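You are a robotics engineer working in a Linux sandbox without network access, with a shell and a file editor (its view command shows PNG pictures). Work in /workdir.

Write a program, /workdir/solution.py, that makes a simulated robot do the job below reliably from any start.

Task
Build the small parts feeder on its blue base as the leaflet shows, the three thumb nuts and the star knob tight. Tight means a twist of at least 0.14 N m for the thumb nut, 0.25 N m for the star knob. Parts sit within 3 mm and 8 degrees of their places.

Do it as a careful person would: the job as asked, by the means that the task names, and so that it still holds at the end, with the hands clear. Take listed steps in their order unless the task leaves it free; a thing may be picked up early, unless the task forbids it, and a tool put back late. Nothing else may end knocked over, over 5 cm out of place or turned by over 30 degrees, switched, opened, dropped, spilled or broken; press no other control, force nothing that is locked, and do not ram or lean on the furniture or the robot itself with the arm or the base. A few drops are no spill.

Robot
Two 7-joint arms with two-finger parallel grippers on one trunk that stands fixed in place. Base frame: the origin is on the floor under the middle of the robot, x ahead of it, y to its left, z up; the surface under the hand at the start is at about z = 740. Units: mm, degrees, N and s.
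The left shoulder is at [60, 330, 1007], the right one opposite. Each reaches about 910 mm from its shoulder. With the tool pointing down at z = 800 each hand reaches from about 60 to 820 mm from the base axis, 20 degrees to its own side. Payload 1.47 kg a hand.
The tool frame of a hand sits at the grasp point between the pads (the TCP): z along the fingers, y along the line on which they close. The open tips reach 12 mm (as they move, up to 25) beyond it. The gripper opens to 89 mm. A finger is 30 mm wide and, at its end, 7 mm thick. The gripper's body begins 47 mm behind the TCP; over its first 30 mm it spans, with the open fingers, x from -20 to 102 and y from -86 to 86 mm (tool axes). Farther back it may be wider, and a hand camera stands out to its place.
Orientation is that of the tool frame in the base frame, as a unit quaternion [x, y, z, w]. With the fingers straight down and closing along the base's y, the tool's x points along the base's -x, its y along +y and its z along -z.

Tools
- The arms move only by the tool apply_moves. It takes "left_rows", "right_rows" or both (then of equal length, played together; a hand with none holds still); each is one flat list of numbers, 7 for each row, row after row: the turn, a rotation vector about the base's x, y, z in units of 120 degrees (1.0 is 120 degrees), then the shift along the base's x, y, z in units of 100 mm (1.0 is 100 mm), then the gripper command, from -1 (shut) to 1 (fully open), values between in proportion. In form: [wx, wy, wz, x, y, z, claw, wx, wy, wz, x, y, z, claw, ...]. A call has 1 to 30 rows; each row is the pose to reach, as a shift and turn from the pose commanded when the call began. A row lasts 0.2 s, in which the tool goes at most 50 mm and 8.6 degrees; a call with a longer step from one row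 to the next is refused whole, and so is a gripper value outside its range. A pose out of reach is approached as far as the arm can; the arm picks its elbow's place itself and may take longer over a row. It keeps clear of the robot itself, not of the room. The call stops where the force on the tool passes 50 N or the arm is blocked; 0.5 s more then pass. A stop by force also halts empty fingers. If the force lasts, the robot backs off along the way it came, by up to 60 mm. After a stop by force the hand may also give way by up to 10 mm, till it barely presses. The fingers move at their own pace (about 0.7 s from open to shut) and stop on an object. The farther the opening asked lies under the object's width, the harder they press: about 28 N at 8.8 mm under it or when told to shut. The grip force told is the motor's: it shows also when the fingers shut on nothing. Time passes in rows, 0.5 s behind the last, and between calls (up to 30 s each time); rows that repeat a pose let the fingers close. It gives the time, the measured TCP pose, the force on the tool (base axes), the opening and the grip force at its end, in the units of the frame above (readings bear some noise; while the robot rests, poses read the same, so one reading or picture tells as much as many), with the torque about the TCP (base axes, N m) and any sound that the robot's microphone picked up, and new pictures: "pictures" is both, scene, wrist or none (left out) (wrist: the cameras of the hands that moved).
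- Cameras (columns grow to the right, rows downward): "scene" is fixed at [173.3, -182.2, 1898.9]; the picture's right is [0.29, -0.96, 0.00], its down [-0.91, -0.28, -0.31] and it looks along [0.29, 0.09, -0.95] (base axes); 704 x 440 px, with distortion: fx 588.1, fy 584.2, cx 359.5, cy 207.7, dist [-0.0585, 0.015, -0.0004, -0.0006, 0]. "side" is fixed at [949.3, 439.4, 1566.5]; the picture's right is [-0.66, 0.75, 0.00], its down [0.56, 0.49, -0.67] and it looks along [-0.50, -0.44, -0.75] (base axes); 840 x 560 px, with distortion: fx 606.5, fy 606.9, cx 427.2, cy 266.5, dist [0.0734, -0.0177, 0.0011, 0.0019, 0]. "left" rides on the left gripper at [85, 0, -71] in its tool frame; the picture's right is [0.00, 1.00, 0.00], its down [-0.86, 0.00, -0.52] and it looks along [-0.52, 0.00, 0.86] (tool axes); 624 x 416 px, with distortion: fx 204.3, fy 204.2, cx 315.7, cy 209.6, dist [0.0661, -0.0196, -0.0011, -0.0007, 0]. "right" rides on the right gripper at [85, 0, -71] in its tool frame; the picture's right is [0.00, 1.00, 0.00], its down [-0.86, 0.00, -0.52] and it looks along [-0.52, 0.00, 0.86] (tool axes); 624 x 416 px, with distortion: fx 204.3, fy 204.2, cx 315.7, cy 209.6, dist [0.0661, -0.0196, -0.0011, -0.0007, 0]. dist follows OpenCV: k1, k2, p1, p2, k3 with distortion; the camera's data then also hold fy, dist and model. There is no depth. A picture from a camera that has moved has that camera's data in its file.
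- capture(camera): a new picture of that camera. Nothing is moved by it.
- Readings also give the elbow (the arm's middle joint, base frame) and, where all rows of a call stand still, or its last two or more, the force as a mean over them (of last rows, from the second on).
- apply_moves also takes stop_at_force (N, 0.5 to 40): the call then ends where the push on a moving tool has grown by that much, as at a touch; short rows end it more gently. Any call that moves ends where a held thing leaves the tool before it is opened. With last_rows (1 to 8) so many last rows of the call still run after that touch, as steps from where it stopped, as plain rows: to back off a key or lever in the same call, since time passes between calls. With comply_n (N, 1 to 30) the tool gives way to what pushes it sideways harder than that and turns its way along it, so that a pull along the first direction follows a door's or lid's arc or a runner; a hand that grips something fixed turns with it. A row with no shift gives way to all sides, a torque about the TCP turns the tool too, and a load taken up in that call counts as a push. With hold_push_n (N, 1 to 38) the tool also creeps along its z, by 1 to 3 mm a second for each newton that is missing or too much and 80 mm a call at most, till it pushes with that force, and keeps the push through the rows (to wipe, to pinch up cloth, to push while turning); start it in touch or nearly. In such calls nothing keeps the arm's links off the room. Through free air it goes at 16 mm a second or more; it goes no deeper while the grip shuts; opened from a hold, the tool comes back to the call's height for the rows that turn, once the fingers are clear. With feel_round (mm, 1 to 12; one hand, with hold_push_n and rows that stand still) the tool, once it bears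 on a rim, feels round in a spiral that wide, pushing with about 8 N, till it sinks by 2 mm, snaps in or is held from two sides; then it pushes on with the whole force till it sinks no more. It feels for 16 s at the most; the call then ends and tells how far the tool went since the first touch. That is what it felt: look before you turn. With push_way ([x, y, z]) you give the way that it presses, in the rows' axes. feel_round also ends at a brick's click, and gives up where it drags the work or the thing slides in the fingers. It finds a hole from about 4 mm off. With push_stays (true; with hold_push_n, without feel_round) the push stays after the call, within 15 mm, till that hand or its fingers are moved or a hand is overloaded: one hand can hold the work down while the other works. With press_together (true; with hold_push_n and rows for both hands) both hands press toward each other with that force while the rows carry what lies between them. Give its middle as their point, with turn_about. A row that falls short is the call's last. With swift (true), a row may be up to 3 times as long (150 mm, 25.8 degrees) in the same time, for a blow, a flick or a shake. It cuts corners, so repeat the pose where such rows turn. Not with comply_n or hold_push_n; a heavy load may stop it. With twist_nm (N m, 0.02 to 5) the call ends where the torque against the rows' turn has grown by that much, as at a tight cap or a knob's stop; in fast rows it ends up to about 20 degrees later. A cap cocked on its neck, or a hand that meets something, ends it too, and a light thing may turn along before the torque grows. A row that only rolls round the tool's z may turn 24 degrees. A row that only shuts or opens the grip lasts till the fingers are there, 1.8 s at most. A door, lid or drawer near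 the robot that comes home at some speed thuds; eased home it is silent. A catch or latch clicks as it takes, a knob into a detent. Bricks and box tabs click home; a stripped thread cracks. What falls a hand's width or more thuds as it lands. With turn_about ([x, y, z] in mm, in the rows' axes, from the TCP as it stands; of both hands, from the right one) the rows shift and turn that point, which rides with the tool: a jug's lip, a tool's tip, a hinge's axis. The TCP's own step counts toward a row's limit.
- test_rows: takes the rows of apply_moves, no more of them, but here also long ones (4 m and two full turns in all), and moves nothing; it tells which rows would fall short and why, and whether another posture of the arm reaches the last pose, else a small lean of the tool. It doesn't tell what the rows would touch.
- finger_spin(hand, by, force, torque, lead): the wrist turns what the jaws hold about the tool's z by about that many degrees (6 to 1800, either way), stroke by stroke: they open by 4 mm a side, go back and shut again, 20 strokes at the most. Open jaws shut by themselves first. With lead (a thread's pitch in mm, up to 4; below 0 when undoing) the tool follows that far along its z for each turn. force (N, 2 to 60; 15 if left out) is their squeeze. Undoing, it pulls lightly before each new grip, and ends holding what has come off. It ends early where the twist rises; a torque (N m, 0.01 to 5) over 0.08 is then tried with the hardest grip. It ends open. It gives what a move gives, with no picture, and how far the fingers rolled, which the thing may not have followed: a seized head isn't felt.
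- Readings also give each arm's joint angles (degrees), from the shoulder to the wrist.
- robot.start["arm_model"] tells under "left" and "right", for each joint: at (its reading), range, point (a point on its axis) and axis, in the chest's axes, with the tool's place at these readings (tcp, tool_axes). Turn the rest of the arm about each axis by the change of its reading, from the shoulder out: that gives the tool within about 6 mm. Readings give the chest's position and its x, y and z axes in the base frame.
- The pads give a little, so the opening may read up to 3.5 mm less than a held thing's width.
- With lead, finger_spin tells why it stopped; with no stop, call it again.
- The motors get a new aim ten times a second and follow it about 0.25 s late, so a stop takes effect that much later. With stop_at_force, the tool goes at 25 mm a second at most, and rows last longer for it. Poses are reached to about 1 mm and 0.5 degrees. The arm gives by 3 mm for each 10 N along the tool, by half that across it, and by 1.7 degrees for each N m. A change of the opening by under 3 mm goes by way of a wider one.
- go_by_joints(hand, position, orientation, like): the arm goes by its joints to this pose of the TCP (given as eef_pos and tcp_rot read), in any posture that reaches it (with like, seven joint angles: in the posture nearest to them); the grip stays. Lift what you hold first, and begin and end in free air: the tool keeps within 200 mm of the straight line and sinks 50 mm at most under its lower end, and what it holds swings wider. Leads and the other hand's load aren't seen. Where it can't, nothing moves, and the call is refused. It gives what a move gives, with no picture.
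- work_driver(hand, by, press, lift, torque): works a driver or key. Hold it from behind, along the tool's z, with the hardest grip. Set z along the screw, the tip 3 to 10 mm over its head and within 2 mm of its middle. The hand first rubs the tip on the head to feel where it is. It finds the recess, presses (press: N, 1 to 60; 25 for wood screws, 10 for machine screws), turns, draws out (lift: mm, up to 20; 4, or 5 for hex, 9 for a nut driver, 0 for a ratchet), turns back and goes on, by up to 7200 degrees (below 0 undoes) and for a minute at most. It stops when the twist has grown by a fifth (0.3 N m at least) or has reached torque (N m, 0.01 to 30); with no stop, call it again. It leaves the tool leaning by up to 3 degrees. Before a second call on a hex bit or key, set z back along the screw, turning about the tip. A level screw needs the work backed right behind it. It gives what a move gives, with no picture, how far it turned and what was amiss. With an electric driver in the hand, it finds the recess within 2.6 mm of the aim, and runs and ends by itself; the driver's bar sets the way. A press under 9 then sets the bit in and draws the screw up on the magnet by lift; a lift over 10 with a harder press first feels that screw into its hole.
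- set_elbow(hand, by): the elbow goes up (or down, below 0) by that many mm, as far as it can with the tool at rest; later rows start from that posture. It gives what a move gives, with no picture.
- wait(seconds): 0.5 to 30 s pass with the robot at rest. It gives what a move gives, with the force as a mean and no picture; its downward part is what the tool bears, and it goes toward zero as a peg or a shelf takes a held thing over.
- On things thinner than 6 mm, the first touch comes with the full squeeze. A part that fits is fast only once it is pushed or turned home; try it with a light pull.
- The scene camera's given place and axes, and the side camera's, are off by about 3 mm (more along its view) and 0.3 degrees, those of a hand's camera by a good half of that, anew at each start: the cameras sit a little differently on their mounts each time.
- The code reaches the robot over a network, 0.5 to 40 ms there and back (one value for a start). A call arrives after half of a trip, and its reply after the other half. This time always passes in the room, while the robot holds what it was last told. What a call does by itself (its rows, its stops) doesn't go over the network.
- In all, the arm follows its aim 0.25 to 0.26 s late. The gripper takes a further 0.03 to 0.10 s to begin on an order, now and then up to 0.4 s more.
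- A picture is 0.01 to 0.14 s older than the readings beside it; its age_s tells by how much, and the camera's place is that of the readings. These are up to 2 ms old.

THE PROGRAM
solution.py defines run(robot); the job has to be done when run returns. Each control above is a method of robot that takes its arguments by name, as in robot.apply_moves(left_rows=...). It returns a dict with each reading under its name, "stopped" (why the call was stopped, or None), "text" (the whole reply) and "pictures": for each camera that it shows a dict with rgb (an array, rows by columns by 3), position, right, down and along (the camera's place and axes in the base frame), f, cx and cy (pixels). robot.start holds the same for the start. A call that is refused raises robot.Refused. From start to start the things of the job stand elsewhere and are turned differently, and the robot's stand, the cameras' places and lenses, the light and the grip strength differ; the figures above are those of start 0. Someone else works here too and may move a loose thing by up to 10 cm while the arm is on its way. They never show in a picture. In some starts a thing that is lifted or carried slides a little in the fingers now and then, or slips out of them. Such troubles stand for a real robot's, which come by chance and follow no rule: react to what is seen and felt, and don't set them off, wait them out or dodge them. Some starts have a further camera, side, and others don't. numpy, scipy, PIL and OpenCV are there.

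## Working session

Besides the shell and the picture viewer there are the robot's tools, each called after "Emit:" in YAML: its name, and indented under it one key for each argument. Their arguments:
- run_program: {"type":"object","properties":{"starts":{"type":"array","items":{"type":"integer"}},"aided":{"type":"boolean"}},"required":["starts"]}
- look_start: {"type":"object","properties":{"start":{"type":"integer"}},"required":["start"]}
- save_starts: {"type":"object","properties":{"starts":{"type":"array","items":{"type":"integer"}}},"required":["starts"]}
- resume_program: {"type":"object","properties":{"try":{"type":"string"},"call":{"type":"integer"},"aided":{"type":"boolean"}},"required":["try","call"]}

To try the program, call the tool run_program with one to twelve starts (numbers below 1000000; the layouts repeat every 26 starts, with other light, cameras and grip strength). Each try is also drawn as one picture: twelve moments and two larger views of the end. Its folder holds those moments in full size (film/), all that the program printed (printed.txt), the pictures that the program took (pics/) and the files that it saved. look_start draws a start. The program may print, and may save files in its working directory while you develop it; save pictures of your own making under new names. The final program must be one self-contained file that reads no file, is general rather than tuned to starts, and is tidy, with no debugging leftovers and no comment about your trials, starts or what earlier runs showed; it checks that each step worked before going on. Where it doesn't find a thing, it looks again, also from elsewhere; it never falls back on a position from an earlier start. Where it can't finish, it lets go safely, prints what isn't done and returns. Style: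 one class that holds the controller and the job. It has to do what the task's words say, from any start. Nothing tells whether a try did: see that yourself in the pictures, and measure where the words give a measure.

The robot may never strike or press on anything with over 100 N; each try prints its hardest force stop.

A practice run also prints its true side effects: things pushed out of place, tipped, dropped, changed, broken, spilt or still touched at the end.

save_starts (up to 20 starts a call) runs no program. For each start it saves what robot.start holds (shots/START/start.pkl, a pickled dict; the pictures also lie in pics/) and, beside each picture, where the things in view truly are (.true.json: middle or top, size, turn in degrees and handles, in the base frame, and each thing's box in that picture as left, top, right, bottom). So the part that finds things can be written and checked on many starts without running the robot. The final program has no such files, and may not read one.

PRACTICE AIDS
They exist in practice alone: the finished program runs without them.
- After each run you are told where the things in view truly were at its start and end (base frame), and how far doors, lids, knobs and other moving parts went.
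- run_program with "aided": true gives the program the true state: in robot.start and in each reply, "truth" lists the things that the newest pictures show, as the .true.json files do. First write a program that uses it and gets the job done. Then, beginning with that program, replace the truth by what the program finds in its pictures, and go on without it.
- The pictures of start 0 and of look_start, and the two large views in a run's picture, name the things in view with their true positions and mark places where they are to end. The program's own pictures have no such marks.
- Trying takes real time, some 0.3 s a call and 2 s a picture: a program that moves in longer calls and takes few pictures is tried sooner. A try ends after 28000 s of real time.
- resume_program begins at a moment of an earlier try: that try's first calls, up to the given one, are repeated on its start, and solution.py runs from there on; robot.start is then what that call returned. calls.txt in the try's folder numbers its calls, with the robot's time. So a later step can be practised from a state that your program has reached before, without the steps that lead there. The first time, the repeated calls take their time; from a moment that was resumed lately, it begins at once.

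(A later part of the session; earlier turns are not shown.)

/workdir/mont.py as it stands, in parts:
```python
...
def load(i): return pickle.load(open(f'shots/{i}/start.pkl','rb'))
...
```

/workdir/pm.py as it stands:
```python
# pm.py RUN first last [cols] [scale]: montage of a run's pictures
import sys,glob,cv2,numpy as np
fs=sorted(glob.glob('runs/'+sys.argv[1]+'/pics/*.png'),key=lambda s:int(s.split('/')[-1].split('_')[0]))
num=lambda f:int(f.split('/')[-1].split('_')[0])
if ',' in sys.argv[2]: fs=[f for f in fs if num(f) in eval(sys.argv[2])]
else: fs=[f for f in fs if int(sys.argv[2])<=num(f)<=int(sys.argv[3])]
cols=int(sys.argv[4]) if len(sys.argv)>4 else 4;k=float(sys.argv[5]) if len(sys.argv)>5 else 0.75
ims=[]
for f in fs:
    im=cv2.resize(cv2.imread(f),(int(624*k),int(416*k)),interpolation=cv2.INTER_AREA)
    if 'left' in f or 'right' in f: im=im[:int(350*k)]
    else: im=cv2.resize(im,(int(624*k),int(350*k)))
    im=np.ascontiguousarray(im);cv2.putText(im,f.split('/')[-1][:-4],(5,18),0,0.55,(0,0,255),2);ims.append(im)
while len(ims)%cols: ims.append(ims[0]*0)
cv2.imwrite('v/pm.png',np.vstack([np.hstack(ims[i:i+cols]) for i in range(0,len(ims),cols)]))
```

View /workdir/v/end.png

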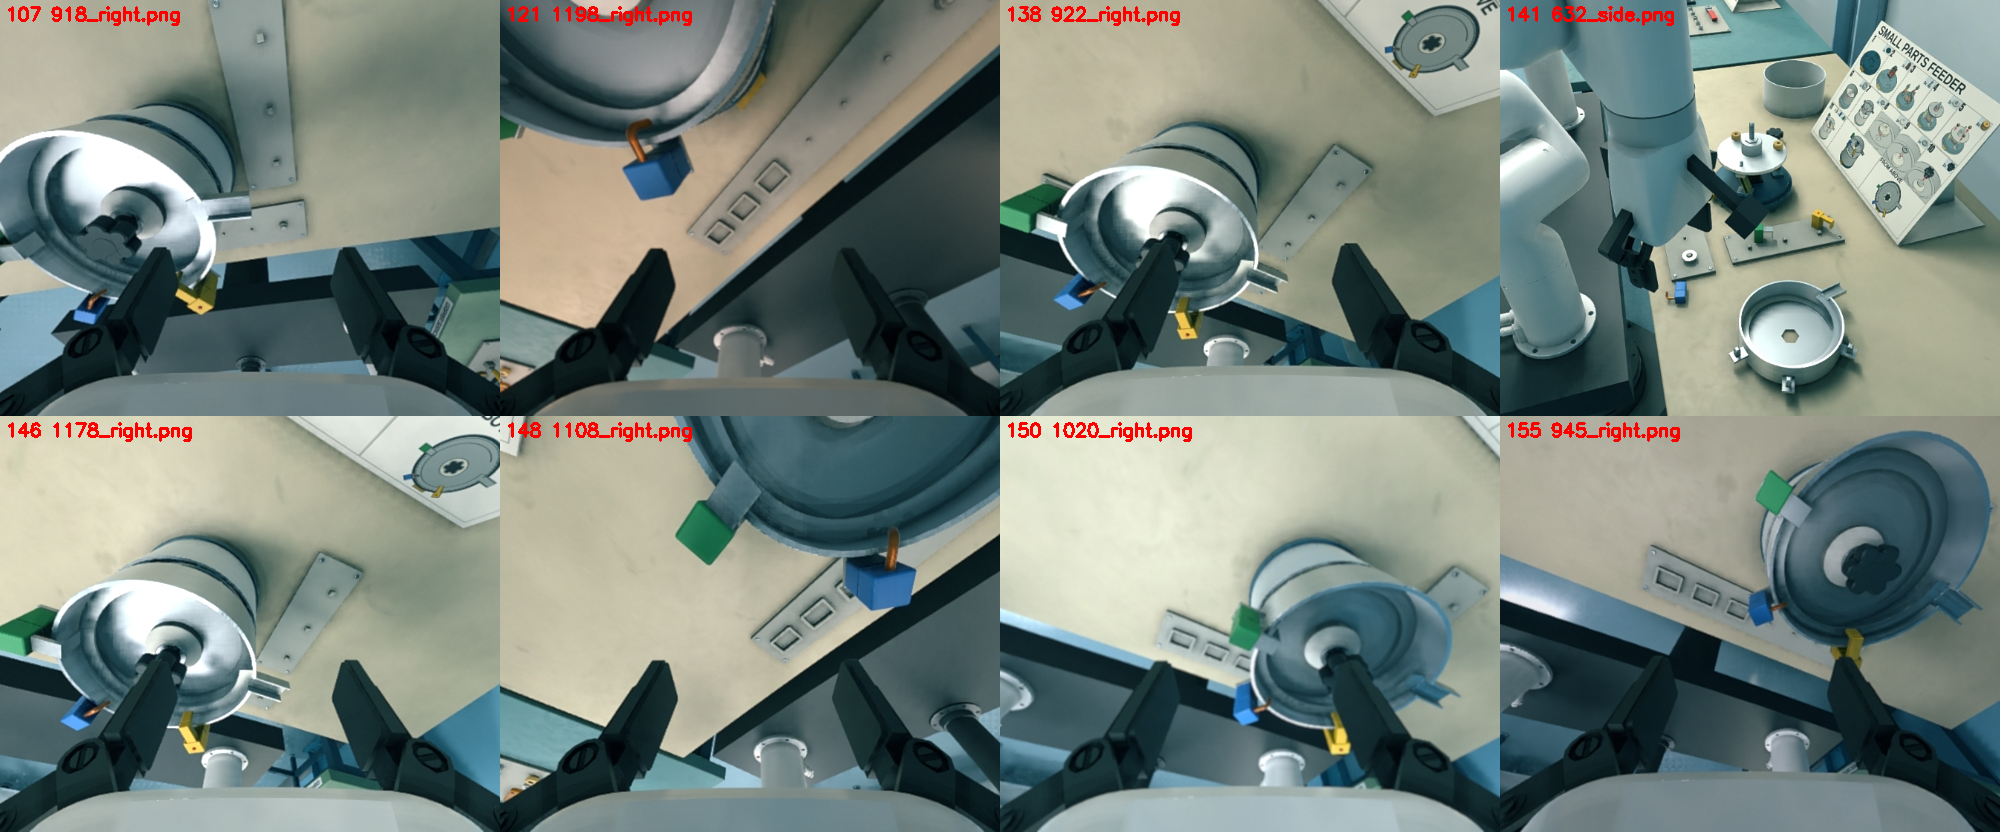

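```bash
cd /workdir; python3 pm.py 025_start141 515 560 4 0.75; sed -n 488,520p runs/025_start141/calls.txt | tr '\n' ';'; python3 - <<'E'
import json,glob
for n in (515,518,521,524,538,542,546):
    f=glob.glob(f'/workdir/runs/025_start141/pics/{n}_*.json')[0];j=json.load(open(f));print(n,j['position'],j['along'])
E
grep -h " lose " runs/0{17,18,19,20,21}_*/trace.txt -A6 | grep -E " lose |inspect" | cut -c1-150 | head -90
```

```text
488 725.9 s go_by_joints;489 728.1 s go_by_joints;490 728.9 s apply_moves;491 728.9 s capture;492 731.0 s go_by_joints;493 733.0 s go_by_joints;494 733.7 s apply_moves;495 733.7 s capture;496 737.5 s go_by_joints;497 738.3 s apply_moves;498 738.3 s capture;499 739.7 s go_by_joints;500 740.5 s apply_moves;501 740.5 s capture;502 742.8 s go_by_joints;503 743.5 s apply_moves;504 743.5 s capture;505 745.7 s go_by_joints;506 746.9 s go_by_joints;507 747.6 s apply_moves;508 747.6 s capture;509 750.0 s go_by_joints;510 751.3 s go_by_joints;511 752.0 s apply_moves;512 752.1 s capture;513 753.5 s go_by_joints;514 754.2 s apply_moves;515 754.2 s capture;516 756.5 s go_by_joints;517 757.2 s apply_moves;518 757.2 s capture;519 759.8 s go_by_joints;520 760.5 s apply_moves;515 [209.0, -117.4, 974.2] [0.4826, 0.193, -0.8543]
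518 [239.6, -266.0, 952.4] [0.4797, 0.1902, -0.8566]
521 [458.3, -182.5, 961.1] [-0.4741, 0.2005, -0.8573]
524 [235.4, -236.5, 933.8] [0.1245, 0.4996, -0.8572]
538 [363.0, -187.8, 950.4] [-0.351, 0.3809, -0.8554]
542 [163.9, -172.7, 911.1] [0.5762, 0.5242, -0.6272]
546 [228.0, -41.3, 950.8] [0.3538, -0.3817, -0.8539]
  218.3 #140 lose spring pack[460.1 -122.5 773.1 y48.8 t0.2] (0.2s)
  235.6 #154 inspect spring pack right 3v q0.96[467.4 -112.0 774.2 y42.1 t0.1] truth d[-0.3  0.4  0.6] y42.0 t0 (3.2s)
  249.7 #167 inspect spring pack right 2v q1.24[467.2 -111.9 773.8 y42.0 t0.1] truth d[-0.5  0.4  0.2] y42.0 t0 (2.5s)
  309.3 #213 lose spring pack[438.2 -116.9 771.5 y159.3 t2.4] (0.3s)
  323.9 #225 inspect spring pack right 3v q-0.65LOST[438.2 -116.9 771.5 y159.3 t2.4] truth d[ 4.5 38.7  7.8] y87.0 t0 (3.4s)
  337.9 #234 inspect spring pack right 3v q1.04[408.7 -107.1 750.6 y-121.2 t73.7] truth d[ 0.1 -0.3  0.1] y-121.0 t73 (3.6s)
  518.5 #376 lose drive plate[496.1 192.4 740.0 y128.1 t0.2] (0.4s)
  535.1 #389 inspect drive plate left 3v q1.98[493.0 194.0 740.2 y124.8 t0.1] truth d[-0.   0.1  0.4] y124.0 t0 (8.2s)
 1133.6 #717 lose drive cover[599.6 -42.6 759.2 y-31.8 t0.4] (0.5s)
 1146.4 #729 inspect drive cover left 3v q1.26[598.4 -14.1 744.9 y-53.9 t3.5] truth d[-0.2  0.3 -0.2] y94.0 t4 (5.9s)
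 1164.7 #738 inspect centre cone left 3v q0.08LOST[587.5 42.6 740.1 y-31.6 t0.2] truth d[-0.5 -3.4  0.1] y-103.0 t0 (4.8s)
  147.9 #89 lose magnet coil[460.1 -80.6 773.3 y90.0 t0.2] (0.2s)
  165.7 #103 inspect magnet coil right 3v q0.66[460.3 -79.3 764.1 y90.0 t0.3] truth d[ 0.3  0.8 -0. ] y-90.0 t0 (2.9s)
  172.1 #109 inspect magnet coil right 2v q1.35[460.0 -79.9 764.8 y90.4 t0.2] truth d[-0.   0.2  0.7] y-90.0 t0 (2.1s)
  635.3 #409 lose thumb nut[438.1 -30.3 849.8 y0.5 t0.3] (0.3s)
  650.2 #421 inspect thumb nut left 3v q1.35[439.4 -29.5 847.8 y41.4 t0.0] truth d[0.4 0.5 1.2] y-66.0 t0 (4.6s)
  663.8 #431 inspect thumb nut left 3v q1.36[439.5 -29.6 847.5 y169.6 t0.0] truth d[0.5 0.4 0.9] y-66.0 t0 (4.7s)
 1357.7 #809 lose feeder bowl[507.2 -168.1 838.7 y-77.1 t0.5] (0.2s)
 1371.0 #821 inspect feeder bowl right 3v q0.12LOST[507.2 -168.1 838.7 y-77.1 t0.5] truth d[-88.8 -93.2  38.7] y-136.0 t52 (8.3s)
 1398.6 #830 inspect feeder bowl right 3v q0.51LOST[606.7 -97.3 740.0 y81.5 t0.0] truth d[ -0.8  24.7 -42.9] y-129.0 t33 (8.4s)
 1466.7 #869 inspect feeder bowl right 3v q1.18[606.4 -118.2 783.8 y-128.6 t32.8] truth d[-0.2 -0.6  0.8] y-129.0 t33 (8.7s)
 2112.8 #1260 lose star knob[460.1 -80.1 908.2 y91.3 t0.2] (0.1s)
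 2131.0 #1274 inspect star knob right 3v q0.53[460.2 -80.6 901.4 y-28.7 t0.1] truth d[ 0.2  0.3 -1. ] y-59.0 t0 (3.0s)
 2138.3 #1280 inspect star knob right 2v q0.25LOST[460.2 -80.6 901.4 y-28.7 t0.1] truth d[ 0.2  0.3 -1. ] y-59.0 t0 (2.2s)
 2151.1 #1289 inspect star knob right 3v q-0.87LOST[284.5 -97.5 883.9 y168.3 t127.7] truth d[-163.9  -16.5  -42. ] y-59.0 t0 (2.1s)
  231.7 #162 lose spring pack[465.9 46.6 754.1 y115.3 t1.1] (0.3s)
  245.4 #174 inspect spring pack left 3v q0.84[466.1 67.6 756.1 y116.3 t0.2] truth d[-0.1 -0.  -1.5] y117.0 t0 (4.6s)
  265.3 #189 inspect spring pack left 2v q0.82[465.5 67.8 756.0 y117.2 t0.1] truth d[-0.7  0.4 -1.6] y117.0 t0 (2.5s)
  656.5 #442 lose thumb nut[443.5 63.1 750.6 y47.6 t0.9] (0.4s)
  676.2 #455 inspect thumb nut left 3v q0.12LOST[443.5 63.1 750.6 y47.6 t0.9] truth d[  9.5 -16.9  10. ] y-143.0 t180 (5.8s)
  705.4 #467 inspect thumb nut right 3v q-0.22LOST[520.2 -68.6 845.3 y-13.6 t0.0] truth d[-2.8  9.5  4.7] y61.0 t0 (7.9s)
  724.1 #477 inspect thumb nut left 3v q1.37[433.7 80.0 754.8 y61.1 t180.0] truth d[-0.2 -0.1 -0.6] y-143.0 t180 (5.6s)
  899.3 #572 lose thumb nut[446.7 41.0 741.4 y-62.1 t1.4] (0.3s)
  917.5 #584 inspect thumb nut left 3v q-1.06LOST[446.7 41.0 741.4 y-62.1 t1.4] truth d[ 12.8 -38.8   0.8] y-143.0 t180 (5.9s)
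  934.5 #593 inspect thumb nut left 3v q1.32[328.5 8.5 757.5 y-178.2 t90.0] truth d[ 0.1 -0.7 -0.5] y95.0 t90 (4.8s)
 1272.8 #761 lose centre cone[523.3 82.4 739.2 y178.4 t0.1] (0.3s)
 1287.6 #773 inspect centre cone left 3v q1.61[510.3 80.5 740.0 y-1.2 t0.0] truth d[0.3 0.6 0. ] y-114.0 t0 (5.2s)
 1303.6 #782 inspect thumb nut left 3v q1.54[433.3 80.2 754.8 y107.1 t180.0] truth d[ 0.3  0.2 -0.6] y-143.0 t180 (5.1s)
 1593.8 #949 lose feeder bowl[532.6 -370.4 741.5 y-122.1 t0.1] (0.3s)
 1606.7 #961 inspect feeder bowl right 3v q1.23[534.6 -374.0 740.1 y-122.4 t0.1] truth d[-0.6 -0.5  0.2] y-122.0 t0 (9.0s)
 1619.0 #967 inspect feeder bowl right 2v q1.12[534.9 -374.1 740.2 y-122.2 t0.2] truth d[-0.5 -0.6  0.3] y-122.0 t0 (6.7s)
 1786.1 #1091 lose star knob[436.6 -2.5 892.9 y49.1 t0.5] (0.2s)
 1802.6 #1103 inspect star knob left 3v q-0.38LOST[436.6 -2.5 892.9 y49.1 t0.5]  (3.2s)
 1819.2 #1113 inspect star knob right 3v q-0.65LOST[342.3 -124.7 888.6 y-166.9 t43.4]  (2.3s)
 1832.3 #1123 inspect star knob left 3v q-0.68LOST[261.7 90.8 910.6 y168.0 t119.8]  (2.2s)
 1840.6 #1132 inspect star knob left 3v q-0.13LOST[259.0 150.8 894.5 y168.3 t117.8]  (2.0s)
  237.5 #171 lose spring pack[452.6 -145.7 773.1 y141.6 t0.3] (0.2s)
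  254.5 #185 inspect spring pack right 3v q-0.37LOST[452.6 -145.7 773.1 y141.6 t0.3] truth d[  2.3 -58.6  31.5] y178.0 t90 (3.5s)
  274.2 #194 inspect spring pack right 3v q1.06[449.0 -131.4 786.3 y177.4 t90.2] truth d[0.5 0.  0.1] y178.0 t90 (5.4s)
  618.2 #446 lose thumb nut[465.3 2.9 767.0 y16.6 t0.5] (0.3s)
  634.2 #458 inspect thumb nut left 3v q-0.85LOST[465.3 2.9 767.0 y16.6 t0.5] truth d[89.3 38.1 26.4] y164.0 t180 (6.6s)
  654.9 #470 inspect thumb nut left 3v q1.43[376.4 -34.6 754.8 y-26.4 t180.0] truth d[ 0.4  0.4 -0.6] y164.0 t180 (6.4s)
  671.0 #479 inspect thumb nut left 3v q1.51[425.2 171.9 740.0 y-177.0 t0.0] truth d[ 0.2 -0.1  0.4] y150.0 t0 (5.6s)
  689.1 #493 lose thumb nut[482.8 93.9 744.3 y179.5 t0.5] (0.3s)
  703.9 #505 inspect thumb nut left 3v q0.99[483.4 110.3 743.8 y-167.1 t43.0] truth d[-1.6 -1.7 -0.8] y81.0 t43 (6.1s)
  724.8 #514 inspect thumb nut left 3v q1.64[376.1 -35.1 754.8 y-18.7 t180.0] truth d[ 0.  -0.1 -0.6] y164.0 t180 (5.9s)
 2037.0 #1282 lose drive cover[474.4 -81.7 761.7 y-89.7 t0.1] (0.6s)
 2060.1 #1298 inspect drive cover right 3v q1.89[472.8 -80.7 763.9 y-72.2 t0.1] truth d[-0.1  0.3 -0.2] y42.0 t0 (8.1s)
 2100.8 #1309 inspect drive cover right 3v q1.86[473.4 -80.7 764.0 y0.5 t0.0] truth d[ 0.3  0.3 -0.1] y42.0 t0 (7.5s)
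  160.0 #96 lose magnet coil[587.7 -208.4 742.0 y-89.6 t0.3] (0.3s)
  175.6 #108 inspect magnet coil right 3v q-0.78LOST[587.7 -208.4 742.0 y-89.6 t0.3] truth d[  7.5 -78.4  14.9] y95.0 t94 (4.5s)
  188.4 #117 inspect magnet coil right 3v q1.23[581.7 -162.8 763.9 y-82.1 t95.3] truth d[-0.5 -0.1  0.9] y95.0 t94 (4.0s)
  201.1 #126 inspect magnet coil right 3v q1.26[582.1 -162.5 764.2 y-81.3 t95.6] truth d[-0.4  0.1  1. ] y95.0 t94 (4.3s)
  451.5 #316 lose spring pack[432.4 -176.5 772.8 y150.2 t0.2] (0.3s)
  465.5 #328 inspect spring pack right 3v q0.29[429.3 -175.3 769.6 y-125.7 t26.0] truth d[-2.1  6.1 -0.3] y150.0 t26 (3.6s)
  492.0 #348 inspect spring pack right 3v q0.60[426.2 -184.4 771.8 y153.0 t35.7] truth d[ 0.4  1.8 -2.1] y150.0 t26 (4.0s)
  617.7 #436 lose drive plate[457.8 19.0 755.2 y22.7 t1.2] (0.4s)
  630.7 #448 inspect drive plate right 3v q2.26[453.1 30.2 756.4 y23.5 t13.2] truth d[-0.2 -0.2 -0.3] y143.0 t13 (7.0s)
  946.6 #633 lose thumb nut[439.0 -80.2 846.4 y-119.4 t0.3] (0.1s)
  968.3 #649 inspect thumb nut right 3v q-0.84LOST[439.0 -80.2 846.4 y-119.4 t0.3] truth d[-29.   15.8   5.8] y-96.0 t180 (5.2s)
  985.2 #658 inspect thumb nut right 3v q1.73[468.5 -96.7 856.0 y139.3 t180.0] truth d[ 0.5 -0.7  0.6] y-96.0 t180 (4.0s)
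 1027.7 #668 inspect thumb nut right 3v q1.79[468.0 -96.2 856.7 y166.0 t179.9] truth d[ 0.  -0.2  1.3] y-96.0 t180 (4.6s)
 1521.5 #899 lose drive cover[573.7 159.4 742.6 y-11.2 t0.5] (0.5s)
 1539.7 #913 inspect drive cover left 3v q1.47[581.0 185.6 740.1 y-27.8 t0.1] truth d[-0.9  0.6  0. ] y-84.0 t0 (5.9s)
 1549.8 #919 inspect drive cover left 2v q1.37[581.1 185.6 740.3 y-27.8 t0.2] truth d[-0.8  0.6  0.2] y-84.0 t0 (3.7s)
 1564.1 #928 lose drive cover[581.3 186.2 739.4 y-27.8 t0.1] (0.3s)
 1578.4 #940 inspect drive cover left 3v q1.11[591.8 125.1 740.2 y-70.3 t0.1] truth d[-0.1  0.1  0.1] y-87.0 t0 (5.8s)
 1589.4 #946 inspect drive cover left 2v q1.57[592.0 125.0 740.1 y-70.3 t0.1] truth d[-0.  -0.1 -0. ] y-87.0 t0 (3.8s)
 1657.5 #994 lose feeder bowl[456.2 -542.6 739.3 y-142.0 t0.1] (0.3s)
 1671.8 #1006 inspect feeder bowl right 3v q1.14[467.5 -603.1 740.4 y-143.9 t0.3] truth d[-0.6 -0.3  0.5] y-144.0 t0 (8.4s)
 1686.4 #1012 inspect feeder bowl right 2v q1.43[467.2 -603.6 740.4 y-143.7 t0.3] truth d[-0.8 -0.6  0.5] y-144.0 t0 (6.6s)
 1711.5 #1023 lose feeder bowl[531.0 -285.0 750.7 y-115.1 t0.3] (0.4s)
 1726.9 #1035 inspect feeder bowl right 3v q1.20[546.3 -314.9 751.3 y-97.1 t4.6] truth d[-0.5 -0.1  0.7] y-97.0 t4 (8.1s)
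 1745.5 #1044 inspect light gate right 3v q0.44LOST[442.1 -302.8 748.0 y-151.4 t0.1] truth d[14.   5.2  4. ] y22.0 t31 (4.6s)
 1890.7 #1145 lose clamp washer[377.6 -242.8 739.7 y1.3 t0.4] (0.6s)
 1912.6 #1160 inspect clamp washer right 3v q0.06LOST[377.6 -242.8 739.7 y1.3 t0.4] truth d[-27.3   0.3   0.2] y14.0 t0 (5.7s)
 1926.3 #1169 inspect clamp washer right 3v q1.38[404.6 -242.4 740.0 y-46.0 t0.0] truth d[-0.4  0.7  0.5] y14.0 t0 (5.7s)
  160.7 #101 lose magnet coil[480.9 -34.5 773.2 y158.6 t1.5] (0.2s)
  177.0 #113 inspect magnet coil right 3v q1.06[489.9 -18.3 774.0 y157.4 t0.2] truth d[-0.1  0.5 -0.1] y158.0 t0 (4.5s)
  184.1 #119 inspect magnet coil right 2v q1.32[490.2 -17.9 774.0 y157.9 t0.4] truth d[ 0.2  0.9 -0.1] y158.0 t0 (2.3s)
```

View /workdir/v/pm.png

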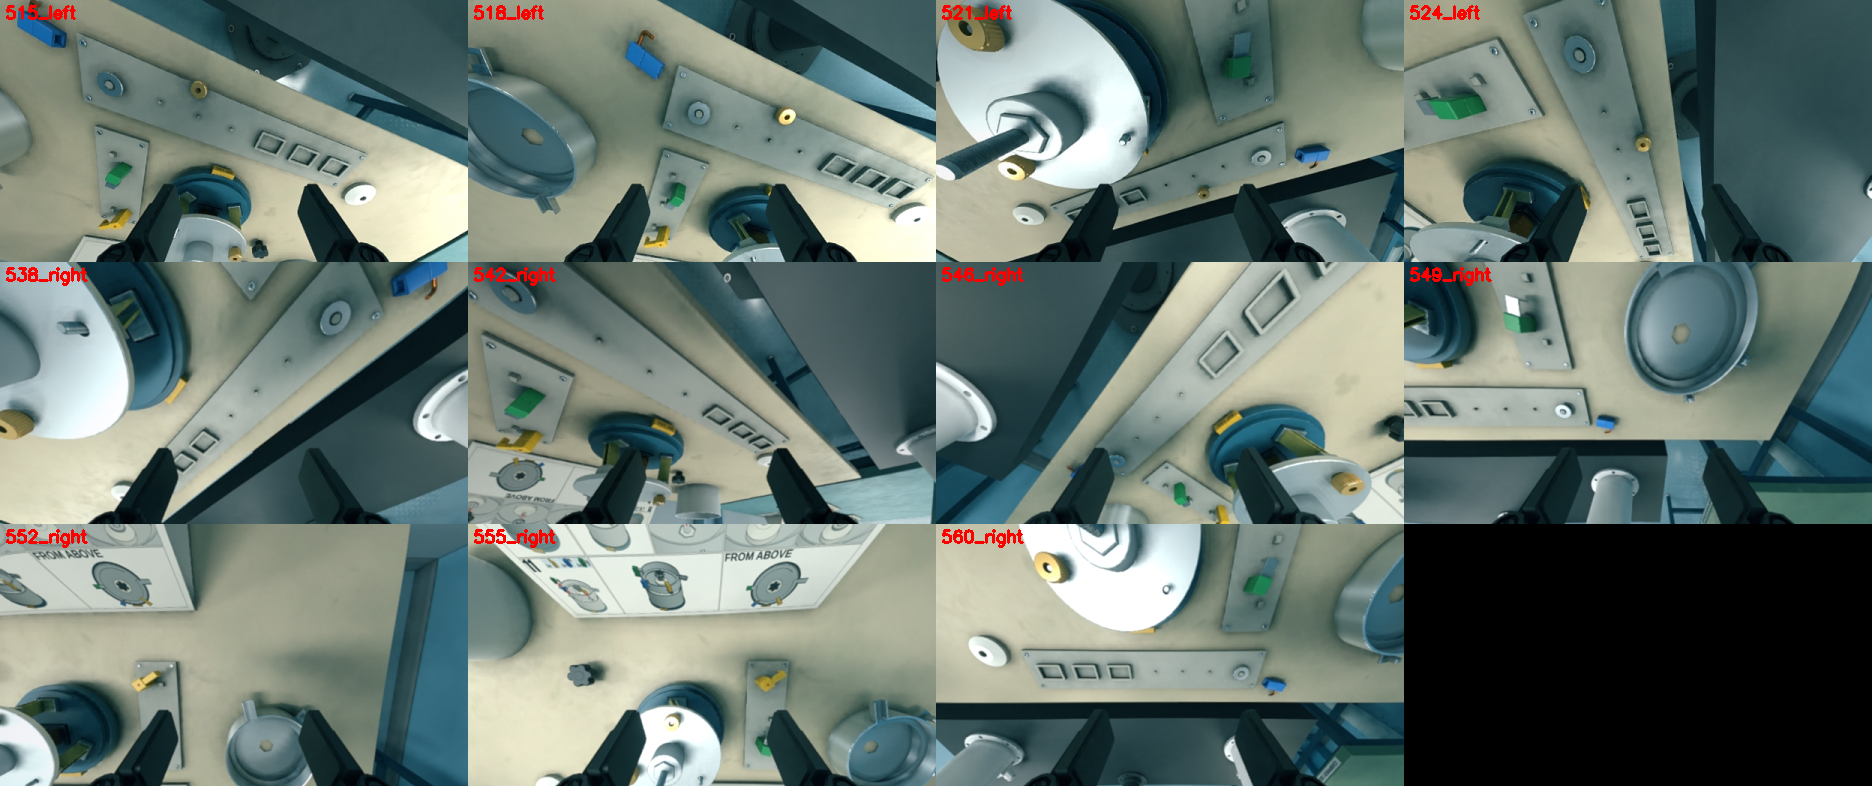

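```bash
cd /workdir; cmp solution.py final_024.py && echo same; ls runs | tail -9; sed -n 472,490p runs/025_start141/calls.txt | tr '\n' ';'; grep -n "FLOOR *=" -r src
```

```text
same
023_start128
025_start107
025_start121
025_start138
025_start141
025_start146
025_start148
025_start150
025_start155
472 702.3 s go_by_joints;473 703.0 s apply_moves;474 703.0 s capture;475 706.4 s apply_moves;476 707.7 s apply_moves;477 708.9 s apply_moves;478 710.2 s apply_moves;479 712.0 s apply_moves;480 713.0 s apply_moves;481 714.1 s apply_moves;482 715.0 s apply_moves;483 717.6 s go_by_joints;484 720.0 s go_by_joints;485 722.6 s go_by_joints;486 723.3 s apply_moves;487 723.4 s capture;488 725.9 s go_by_joints;489 728.1 s go_by_joints;490 728.9 s apply_moves;src/b_arm.py:6:FLOOR = TABLE + 92
```

Emit:
run_program:
  starts: [134,137,142,143,161,166,170,179]

```text
start 134: the program ran to its end; ended at 1311 s after 848 calls; force stops 0; side effects: none; picture: runs/026_start134/film.png
truly, at the start (base frame, mm): feeder base middle [457.0, -130.0, 757.0], turned -90.0 degrees; magnet coil middle [592.0, -79.0, 773.0], turned -77.0 degrees; spring pack middle [259.0, -80.0, 792.0], turned -96.0 degrees; spring pack middle [485.0, 54.0, 784.0], turned -45.0 degrees; spring pack middle [347.0, -260.0, 784.0], turned 86.0 degrees; drive plate middle [342.0, 201.0, 777.0], turned -69.0 degrees; drive cover middle [610.0, 224.0, 784.0], turned -106.0 degrees; small feeder bowl middle [448.0, -543.0, 762.0], turned 96.0 degrees; centre cone middle [620.0, -247.0, 749.0], turned 97.0 degrees; clamp washer middle [292.0, -305.0, 758.0], turned -90.0 degrees; track wiper middle [610.0, -148.0, 757.0], turned 177.0 degrees; air jet middle [470.0, -300.0, 765.0],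 turned 127.0 degrees; light gate middle [547.0, 68.0, 757.0], turned 16.0 degrees; thumb nut middle [230.0, 68.0, 747.0], turned -129.0 degrees; thumb nut middle [369.0, -393.0, 747.0], turned -73.0 degrees; thumb nut middle [299.0, -208.0, 755.0], turned -81.0 degrees
truly, at the end (base frame, mm): feeder base middle [457.0, -130.0, 757.0], turned -90.0 degrees; magnet coil middle [460.0, -130.0, 797.0], turned -90.0 degrees; spring pack middle [434.0, -83.0, 808.0], turned 29.0 degrees; spring pack middle [514.0, -130.0, 808.0], turned -91.0 degrees; spring pack middle [433.0, -176.0, 808.0], turned 149.0 degrees; drive plate middle [460.0, -129.0, 871.0], turned -90.0 degrees; drive cover middle [459.0, -130.0, 808.0], turned 171.0 degrees; small feeder bowl middle [456.0, -133.0, 890.0], turned -90.0 degrees; centre cone middle [461.0, -129.0, 881.0], turned 96.0 degrees; clamp washer middle [461.0, -129.0, 891.0], turned -51.0 degrees; track wiper middle [462.0, -44.0, 909.0], turned 90.0 degrees; air jet middle [390.0, -79.0, 909.0], turned 144.0 degrees; light gate middle [393.0, -177.0, 909.0], turned -146.0 degrees; thumb nut middle [439.0, -80.0, 848.0], turned 153.0 degrees; thumb nut middle [427.0, -173.0, 848.0], turned -86.0 degrees; thumb nut middle [514.0, -137.0, 848.0], turned -77.0 degrees
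The thumb nut is tight at 0.157 N m.
The thumb nut is tight at 0.157 N m.
The thumb nut is tight at 0.157 N m.
The star knob is tight at 0.350 N m.

start 137: the program ran to its end; ended at 1404 s after 946 calls; force stops 0; side effects: none; picture: runs/026_start137/film.png
truly, at the start (base frame, mm): feeder base middle [502.0, -26.0, 757.0], turned -89.0 degrees; magnet coil middle [640.0, 11.0, 773.0], turned -32.0 degrees; spring pack middle [571.0, 101.0, 784.0], turned -151.0 degrees; spring pack middle [480.0, 155.0, 784.0], turned 144.0 degrees; spring pack middle [405.0, 166.0, 784.0], turned -35.0 degrees; drive plate middle [372.0, 323.0, 777.0], turned -15.0 degrees; drive cover middle [673.0, 351.0, 784.0], turned -112.0 degrees; small feeder bowl middle [597.0, -458.0, 762.0], turned 74.0 degrees; centre cone middle [628.0, 183.0, 749.0], turned 57.0 degrees; clamp washer middle [342.0, -205.0, 758.0], turned -90.0 degrees; track wiper middle [441.0, -294.0, 757.0], turned -160.0 degrees; air jet middle [530.0, -198.0, 765.0], turned 7.0 degrees; light gate middle [312.0, -154.0, 765.0], turned 143.0 degrees; thumb nut middle [372.0, -127.0, 755.0], turned 84.0 degrees; thumb nut middle [577.0, -196.0, 755.0], turned 164.0 degrees; thumb nut middle [477.0, -162.0, 755.0], turned 83.0 degrees
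truly, at the end (base frame, mm): feeder base middle [502.0, -26.0, 757.0], turned -89.0 degrees; drive plate middle [506.0, -26.0, 871.0], turned -89.0 degrees; drive cover middle [505.0, -26.0, 808.0], turned -176.0 degrees; small feeder bowl middle [501.0, -29.0, 890.0], turned -89.0 degrees; centre cone middle [507.0, -26.0, 881.0], turned 9.0 degrees; clamp washer middle [506.0, -26.0, 891.0], turned -69.0 degrees; track wiper middle [505.0, 61.0, 909.0], turned 91.0 degrees; air jet middle [435.0, 23.0, 909.0], turned 146.0 degrees; light gate middle [439.0, -74.0, 909.0], turned -144.0 degrees; thumb nut middle [473.0, -70.0, 848.0], turned 165.0 degrees; star knob middle [506.0, -26.0, 908.0], turned -90.0 degrees
The thumb nut is tight at 0.182 N m.
The thumb nut is tight at 0.182 N m.
The thumb nut is tight at 0.182 N m.
The star knob is tight at 0.350 N m.
The track wiper slipped out of the fingers.

start 142: the program ran to its end; ended at 1402 s after 939 calls; force stops 0; side effects: none; picture: runs/026_start142/film.png
truly, at the start (base frame, mm): feeder base middle [457.0, -80.0, 757.0], turned -90.0 degrees; magnet coil middle [583.0, -80.0, 773.0], turned -100.0 degrees; spring pack middle [374.0, 160.0, 784.0], turned 123.0 degrees; spring pack middle [257.0, -66.0, 792.0], turned -166.0 degrees; spring pack middle [257.0, -134.0, 792.0], turned -127.0 degrees; drive plate middle [345.0, 323.0, 778.0], turned -83.0 degrees; drive cover middle [599.0, 277.0, 784.0], turned -28.0 degrees; small feeder bowl middle [492.0, -523.0, 762.0], turned -24.0 degrees; centre cone middle [552.0, 72.0, 749.0], turned -134.0 degrees; clamp washer middle [292.0, -255.0, 758.0], turned -90.0 degrees; track wiper middle [440.0, -258.0, 765.0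], turned -87.0 degrees; air jet middle [526.0, -346.0, 757.0], turned 128.0 degrees; light gate middle [583.0, -164.0, 757.0], turned 176.0 degrees; thumb nut middle [485.0, -270.0, 755.0], turned 2.0 degrees; thumb nut middle [329.0, -335.0, 747.0], turned -141.0 degrees; thumb nut middle [368.0, 62.0, 747.0], turned 162.0 degrees
truly, at the end (base frame, mm): feeder base middle [457.0, -80.0, 757.0], turned -90.0 degrees; magnet coil middle [460.0, -80.0, 797.0], turned -90.0 degrees; spring pack middle [514.0, -80.0, 808.0], turned -90.0 degrees; drive plate middle [461.0, -80.0, 871.0], turned -90.0 degrees; drive cover middle [461.0, -79.0, 808.0], turned -39.0 degrees; small feeder bowl middle [456.0, -83.0, 890.0], turned -90.0 degrees; centre cone middle [461.0, -79.0, 881.0], turned -106.0 degrees; clamp washer middle [461.0, -80.0, 891.0], turned -66.0 degrees; track wiper middle [461.0, 7.0, 909.0], turned 90.0 degrees; air jet middle [390.0, -30.0, 909.0], turned 145.0 degrees; light gate middle [394.0, -127.0, 909.0], turned -145.0 degrees; thumb nut middle [514.0, -87.0, 848.0], turned 23.0 degrees; thumb nut middle [427.0, -123.0, 848.0], turned -28.0 degrees; star knob middle [461.0, -80.0, 908.0], turned -150.0 degrees
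The spring pack slipped out of the fingers.
The thumb nut is tight at 0.168 N m.
The thumb nut is tight at 0.182 N m.
The thumb nut is tight at 0.168 N m.
The star knob is tight at 0.350 N m.

start 143: the program ran to its end; ended at 1288 s after 840 calls; force stops 0; side effects: none; picture: runs/026_start143/film.png
truly, at the start (base frame, mm): feeder base middle [535.0, 25.0, 757.0], turned -174.0 degrees; magnet coil middle [518.0, 316.0, 773.0], turned -171.0 degrees; spring pack middle [627.0, 282.0, 784.0], turned -111.0 degrees; spring pack middle [356.0, 23.0, 792.0], turned -64.0 degrees; spring pack middle [485.0, 200.0, 784.0], turned 63.0 degrees; drive plate middle [400.0, 447.0, 777.0], turned 101.0 degrees; drive cover middle [704.0, 418.0, 784.0], turned 78.0 degrees; small feeder bowl middle [608.0, -373.0, 762.0], turned -72.0 degrees; centre cone middle [568.0, 204.0, 749.0], turned -153.0 degrees; clamp washer middle [392.0, -155.0, 758.0], turned -90.0 degrees; track wiper middle [372.0, 105.0, 765.0], turned -161.0 degrees; air jet middle [679.0, 67.0, 757.0], turned 59.0 degrees; light gate middle [371.0, -309.0, 757.0], turned 58.0 degrees; thumb nut middle [330.0, -62.0, 747.0], turned 144.0 degrees; thumb nut middle [360.0, -232.0, 747.0], turned -82.0 degrees; thumb nut middle [518.0, -166.0, 755.0], turned -76.0 degrees
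truly, at the end (base frame, mm): feeder base middle [535.0, 25.0, 757.0], turned -174.0 degrees; magnet coil middle [536.0, 21.0, 797.0], turned -174.0 degrees; spring pack middle [486.0, 44.0, 808.0], turned 65.0 degrees; spring pack middle [540.0, -32.0, 808.0], turned -174.0 degrees; spring pack middle [579.0, 52.0, 808.0], turned -54.0 degrees; drive plate middle [535.0, 22.0, 871.0], turned 65.0 degrees; drive cover middle [535.0, 22.0, 808.0], turned 29.0 degrees; small feeder bowl middle [532.0, 26.0, 890.0], turned -176.0 degrees; centre cone middle [536.0, 21.0, 881.0], turned -174.0 degrees; clamp washer middle [536.0, 21.0, 891.0], turned -78.0 degrees; track wiper middle [622.0, 28.0, 909.0], turned 5.0 degrees; air jet middle [580.0, 96.0, 909.0], turned 60.0 degrees; light gate middle [483.0, 86.0, 909.0], turned 129.0 degrees; thumb nut middle [583.0, 47.0, 848.0], turned 173.0 degrees; thumb nut middle [533.0, -33.0, 848.0], turned -116.0 degrees; star knob middle [535.0, 22.0, 908.0], turned 139.0 degrees
The thumb nut is tight at 0.182 N m.
The thumb nut is tight at 0.182 N m.
The thumb nut is tight at 0.182 N m.
The star knob is tight at 0.350 N m.

start 161: the program ran to its end; ended at 1492 s after 981 calls; force stops 0; side effects: none; picture: runs/026_start161/film.png
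truly, at the start (base frame, mm): feeder base middle [497.0, -111.0, 757.0], turned -90.0 degrees; magnet coil middle [656.0, 113.0, 773.0], turned -94.0 degrees; spring pack middle [278.0, -1.0, 784.0], turned 73.0 degrees; spring pack middle [698.0, -17.0, 784.0], turned -76.0 degrees; spring pack middle [340.0, -406.0, 756.0], turned -73.0 degrees; drive plate middle [382.0, 296.0, 777.0], turned 104.0 degrees; drive cover middle [595.0, 259.0, 784.0], turned 91.0 degrees; small feeder bowl middle [535.0, -520.0, 762.0], turned -79.0 degrees; centre cone middle [450.0, 63.0, 749.0], turned -86.0 degrees; clamp washer middle [342.0, -305.0, 758.0], turned -90.0 degrees; track wiper middle [423.0, -272.0, 765.0], turned -56.0 degrees; air jet middle [290.0, -194.0, 757.0], turned 178.0 degrees; light gate middle [631.0, -212.0, 757.0], turned -36.0 degrees; thumb nut middle [314.0, -392.0, 747.0], turned -98.0 degrees; thumb nut middle [543.0, 14.0, 747.0], turned 4.0 degrees; thumb nut middle [370.0, -39.0, 755.0], turned 62.0 degrees
truly, at the end (base frame, mm): feeder base middle [497.0, -111.0, 757.0], turned -90.0 degrees; magnet coil middle [501.0, -111.0, 797.0], turned -90.0 degrees; spring pack middle [474.0, -64.0, 808.0], turned 29.0 degrees; spring pack middle [555.0, -111.0, 808.0], turned -90.0 degrees; spring pack middle [473.0, -157.0, 808.0], turned 149.0 degrees; drive plate middle [501.0, -111.0, 871.0], turned 30.0 degrees; drive cover middle [500.0, -111.0, 808.0], turned 38.0 degrees; small feeder bowl middle [496.0, -114.0, 890.0], turned -91.0 degrees; centre cone middle [501.0, -111.0, 881.0], turned -112.0 degrees; clamp washer middle [501.0, -111.0, 891.0], turned -75.0 degrees; track wiper middle [502.0, -25.0, 909.0], turned 90.0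 degrees; air jet middle [431.0, -60.0, 909.0], turned 144.0 degrees; light gate middle [433.0, -157.0, 909.0], turned -146.0 degrees; thumb nut middle [468.0, -154.0, 848.0], turned 162.0 degrees; thumb nut middle [554.0, -117.0, 848.0], turned -45.0 degrees; thumb nut middle [480.0, -61.0, 848.0], turned 47.0 degrees
The thumb nut is tight at 0.168 N m.
The thumb nut is tight at 0.157 N m.
The thumb nut is tight at 0.168 N m.
The star knob is tight at 0.350 N m.

start 166: the program ran to its end; ended at 1741 s after 1139 calls; force stops 0; side effects: none; picture: runs/026_start166/film.png
truly, at the start (base frame, mm): feeder base middle [471.0, -80.0, 757.0], turned -89.0 degrees; magnet coil middle [432.0, 144.0, 773.0], turned 169.0 degrees; spring pack middle [230.0, -130.0, 784.0], turned 132.0 degrees; spring pack middle [431.0, -215.0, 792.0], turned 152.0 degrees; spring pack middle [605.0, -40.0, 784.0], turned 51.0 degrees; drive plate middle [306.0, 209.0, 777.0], turned -170.0 degrees; drive cover middle [527.0, 350.0, 784.0], turned 109.0 degrees; small feeder bowl middle [552.0, -465.0, 762.0], turned 8.0 degrees; centre cone middle [516.0, 88.0, 749.0], turned -15.0 degrees; clamp washer middle [292.0, -255.0, 758.0], turned -90.0 degrees; track wiper middle [250.0, -397.0, 757.0], turned 100.0 degrees; air jet middle [341.0, -230.0, 755.0], turned 61.0 degrees; light gate middle [381.0, -489.0, 757.0], turned 135.0 degrees; thumb nut middle [230.0, -308.0, 748.0], turned -11.0 degrees; thumb nut middle [391.0, 79.0, 747.0], turned -97.0 degrees; thumb nut middle [345.0, -112.0, 747.0], turned 149.0 degrees
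truly, at the end (base frame, mm): feeder base middle [471.0, -80.0, 757.0], turned -89.0 degrees; magnet coil middle [475.0, -81.0, 797.0], turned 91.0 degrees; spring pack middle [448.0, -128.0, 808.0], turned 151.0 degrees; spring pack middle [447.0, -34.0, 808.0], turned 31.0 degrees; spring pack middle [529.0, -80.0, 808.0], turned -89.0 degrees; drive plate middle [475.0, -80.0, 871.0], turned 151.0 degrees; drive cover middle [474.0, -81.0, 808.0], turned 58.0 degrees; small feeder bowl middle [471.0, -84.0, 890.0], turned -88.0 degrees; centre cone middle [476.0, -80.0, 881.0], turned -43.0 degrees; clamp washer middle [476.0, -80.0, 891.0], turned -59.0 degrees; track wiper middle [473.0, 6.0, 909.0], turned 92.0 degrees; air jet middle [403.0, -33.0, 909.0], turned 146.0 degrees; light gate middle [410.0, -130.0, 909.0], turned -144.0 degrees; thumb nut middle [443.0, -124.0, 848.0], turned -17.0 degrees; thumb nut middle [453.0, -31.0, 848.0], turned 148.0 degrees; star knob middle [475.0, -80.0, 908.0], turned 90.0 degrees
The thumb nut is tight at 0.196 N m.
The thumb nut is tight at 0.196 N m.
The thumb nut is tight at 0.196 N m.
The drive cover slipped out of the fingers.
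The star knob is tight at 0.350 N m.

start 170: the program ran to its end; ended at 1518 s after 974 calls; force stops 0; side effects: none; picture: runs/026_start170/film.png
truly, at the start (base frame, mm): feeder base middle [457.0, -30.0, 757.0], turned -90.0 degrees; magnet coil middle [596.0, -15.0, 773.0], turned 26.0 degrees; spring pack middle [422.0, 184.0, 784.0], turned -32.0 degrees; spring pack middle [321.0, -145.0, 761.0], turned 106.0 degrees; spring pack middle [451.0, -124.0, 776.0], turned -3.0 degrees; drive plate middle [314.0, 451.0, 777.0], turned 179.0 degrees; drive cover middle [587.0, 315.0, 784.0], turned 51.0 degrees; small feeder bowl middle [543.0, -387.0, 762.0], turned 151.0 degrees; centre cone middle [593.0, 117.0, 749.0], turned 142.0 degrees; clamp washer middle [292.0, -205.0, 758.0], turned -90.0 degrees; track wiper middle [324.0, -318.0, 757.0], turned -53.0 degrees; air jet middle [218.0, -78.0, 749.0], turned -86.0 degrees; light gate middle [594.0, -129.0, 753.0], turned -173.0 degrees; thumb nut middle [312.0, -15.0, 755.0], turned 51.0 degrees; thumb nut middle [328.0, 109.0, 755.0], turned -83.0 degrees; thumb nut middle [227.0, -12.0, 747.0], turned 135.0 degrees
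truly, at the end (base frame, mm): feeder base middle [457.0, -30.0, 757.0], turned -90.0 degrees; magnet coil middle [460.0, -30.0, 797.0], turned 90.0 degrees; spring pack middle [432.0, -76.0, 808.0], turned 149.0 degrees; spring pack middle [434.0, 17.0, 808.0], turned 29.0 degrees; drive plate middle [460.0, -29.0, 871.0], turned 150.0 degrees; drive cover middle [459.0, -29.0, 808.0], turned -8.0 degrees; small feeder bowl middle [455.0, -33.0, 890.0], turned -91.0 degrees; centre cone middle [460.0, -29.0, 881.0], turned 95.0 degrees; clamp washer middle [459.0, -29.0, 891.0], turned -74.0 degrees; track wiper middle [462.0, 57.0, 909.0], turned 89.0 degrees; air jet middle [390.0, 22.0, 909.0], turned 144.0 degrees; light gate middle [391.0, -75.0, 909.0], turned -146.0 degrees; thumb nut middle [514.0, -37.0, 848.0], turned 71.0 degrees; thumb nut middle [439.0, 20.0, 848.0], turned -139.0 degrees; thumb nut middle [427.0, -73.0, 848.0], turned 121.0 degrees; star knob middle [460.0, -29.0, 908.0], turned 89.0 degrees
The thumb nut is tight at 0.147 N m.
The thumb nut is tight at 0.147 N m.
The thumb nut is tight at 0.157 N m.
The star knob is tight at 0.350 N m.

start 179: the program ran to its end; ended at 1598 s after 1093 calls; force stops 0; side effects: none; picture: runs/026_start179/film.png
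truly, at the start (base frame, mm): feeder base middle [556.0, 20.0, 757.0], turned -90.0 degrees; magnet coil middle [482.0, 185.0, 773.0], turned 88.0 degrees; spring pack middle [329.0, 8.0, 784.0], turned -81.0 degrees; spring pack middle [428.0, 167.0, 792.0], turned 16.0 degrees; spring pack middle [708.0, -46.0, 784.0], turned 14.0 degrees; drive plate middle [492.0, 334.0, 777.0], turned 71.0 degrees; drive cover middle [700.0, 360.0, 784.0], turned 11.0 degrees; small feeder bowl middle [519.0, -371.0, 762.0], turned 1.0 degrees; centre cone middle [596.0, 190.0, 749.0], turned 63.0 degrees; clamp washer middle [392.0, -155.0, 758.0], turned -90.0 degrees; track wiper middle [471.0, -207.0, 749.0], turned 84.0 degrees; air jet middle [533.0, -88.0, 749.0], turned 135.0 degrees; light gate middle [340.0, -227.0, 753.0], turned -97.0 degrees; thumb nut middle [429.0, 81.0, 755.0], turned -159.0 degrees; thumb nut middle [453.0, -96.0, 747.0], turned 65.0 degrees; thumb nut middle [622.0, -78.0, 748.0], turned 118.0 degrees
truly, at the end (base frame, mm): feeder base middle [557.0, 20.0, 757.0], turned -90.0 degrees; magnet coil middle [560.0, 20.0, 797.0], turned 90.0 degrees; spring pack middle [533.0, -26.0, 808.0], turned 149.0 degrees; spring pack middle [534.0, 67.0, 808.0], turned 29.0 degrees; spring pack middle [614.0, 20.0, 808.0], turned -91.0 degrees; drive plate middle [560.0, 20.0, 871.0], turned 30.0 degrees; drive cover middle [560.0, 19.0, 808.0], turned -6.0 degrees; small feeder bowl middle [555.0, 17.0, 890.0], turned -89.0 degrees; centre cone middle [559.0, 21.0, 881.0], turned 42.0 degrees; clamp washer middle [559.0, 21.0, 891.0], turned -60.0 degrees; track wiper middle [559.0, 107.0, 909.0], turned 91.0 degrees; air jet middle [488.0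, 69.0, 909.0], turned 146.0 degrees; light gate middle [493.0, -27.0, 909.0], turned -144.0 degrees; thumb nut middle [614.0, 13.0, 848.0], turned -58.0 degrees; thumb nut middle [539.0, 70.0, 848.0], turned -108.0 degrees; thumb nut middle [527.0, -23.0, 848.0], turned 150.0 degrees
The thumb nut is tight at 0.182 N m.
The thumb nut is tight at 0.182 N m.
The thumb nut is tight at 0.182 N m.
The star knob is tight at 0.350 N m.
```

```bash
cd /workdir; ls runs/026_start134 runs/026_start134/film; cat > b2.py <<'E'
import numpy as np
# start: base x y yaw | plate | cover | bowl x y yaw | cone | washer | wiper | jet | gate   (true end places, as reported)
D={150:[501,-99,-90,505,-98,503,-99,500,-102,-90,506,-98,505,-99,505,-12,434,-48,438,-145],
155:[550,-88,-95,553,-87,553,-87,548,-90,-96,554,-87,554,-87,563,-1,489,-30,481,-127],
134:[457,-130,-90,460,-129,459,-130,456,-133,-90,461,-129,461,-129,462,-44,390,-79,393,-177],
137:[502,-26,-89,506,-26,505,-26,501,-29,-89,507,-26,506,-26,505,61,435,23,439,-74],
142:[457,-80,-90,461,-80,461,-79,456,-83,-90,461,-79,461,-80,461,7,390,-30,394,-127],
143:[535,25,-174,535,22,535,22,532,26,-176,536,21,536,21,622,28,580,96,483,86],
161:[497,-111,-90,501,-111,500,-111,496,-114,-91,501,-111,501,-111,502,-25,431,-60,433,-157],
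166:[471,-80,-89,475,-80,474,-81,471,-84,-88,476,-80,476,-80,473,6,403,-33,410,-130],
170:[457,-30,-90,460,-29,459,-29,455,-33,-91,460,-29,459,-29,462,57,390,22,391,-75],
179:[557,20,-90,560,20,560,19,555,17,-89,559,21,559,21,559,107,488,69,493,-27]}
u=lambda a:np.array([np.cos(np.radians(a)),np.sin(np.radians(a))]);n=np.linalg.norm
for s,d in D.items():
    d=np.array(d,float);ax=d[:2]+3.35*u(d[2]+90);T=list(zip(d[14:].reshape(3,2),(86,86.9,82.4),(180,235,305)))
    print(s,'axis parts',[round(n(d[i:i+2]-ax),1) for i in (3,5,10,12)],'bowl yaw',d[9]-d[2],'tools from lugs',[round(n(p-d[3:5]-r*u(d[9]+a)),1) for p,r,a in T],'from base',[round(n(p-ax-r*u(d[2]+a)),1) for p,r,a in T])
E
python3 b2.py | sed 's/np.float64//g'
```

```text
runs/026_start134:
calls.txt
film
film.png
pics
printed.txt
solution.py

runs/026_start134/film:
00_0s.png
01_32s.png
02_91s.png
03_144s.png
04_201s.png
05_307s.png
06_426s.png
07_659s.png
08_772s.png
09_910s.png
10_1127s.png
11_1311s.png
150 axis parts [(1.2), (1.4), (1.9), (0.6)] bowl yaw 0.0 tools from lugs [(0.0), (0.2), (0.6)] from base [(1.2), (1.4), (1.7)]
155 axis parts [(1.3), (1.3), (1.5), (1.5)] bowl yaw -1.0 tools from lugs [(1.1), (1.6), (0.1)] from base [(2.7), (3.3), (2.7)]
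134 axis parts [(1.1), (1.4), (1.2), (1.2)] bowl yaw 0.0 tools from lugs [(2.2), (1.2), (0.9)] from base [(1.6), (1.4), (0.3)]
137 axis parts [(0.7), (0.4), (1.7), (0.7)] bowl yaw 0.0 tools from lugs [(1.1), (1.1), (0.5)] from base [(1.5), (1.7), (0.5)]
142 axis parts [(0.6), (1.2), (1.2), (0.6)] bowl yaw 0.0 tools from lugs [(1.0), (0.2), (0.6)] from base [(1.2), (0.8), (1.2)]
143 axis parts [(0.5), (0.5), (0.9), (0.9)] bowl yaw -2.0 tools from lugs [(1.2), (0.5), (0.1)] from base [(2.9), (3.0), (2.7)]
161 axis parts [(0.6), (0.4), (0.6), (0.6)] bowl yaw -1.0 tools from lugs [(0.5), (0.3), (0.3)] from base [(1.6), (2.2), (1.3)]
166 axis parts [(0.7), (1.1), (1.7), (1.7)] bowl yaw 1.0 tools from lugs [(1.0), (0.9), (0.9)] from base [(0.2), (1.8), (2.8)]
170 axis parts [(1.1), (1.7), (1.1), (1.7)] bowl yaw -1.0 tools from lugs [(0.5), (0.3), (0.7)] from base [(1.9), (2.3), (2.9)]
179 axis parts [(0.4), (1.1), (1.7), (1.7)] bowl yaw 1.0 tools from lugs [(1.1), (0.4), (1.5)] from base [(1.7), (1.4), (0.3)]
```

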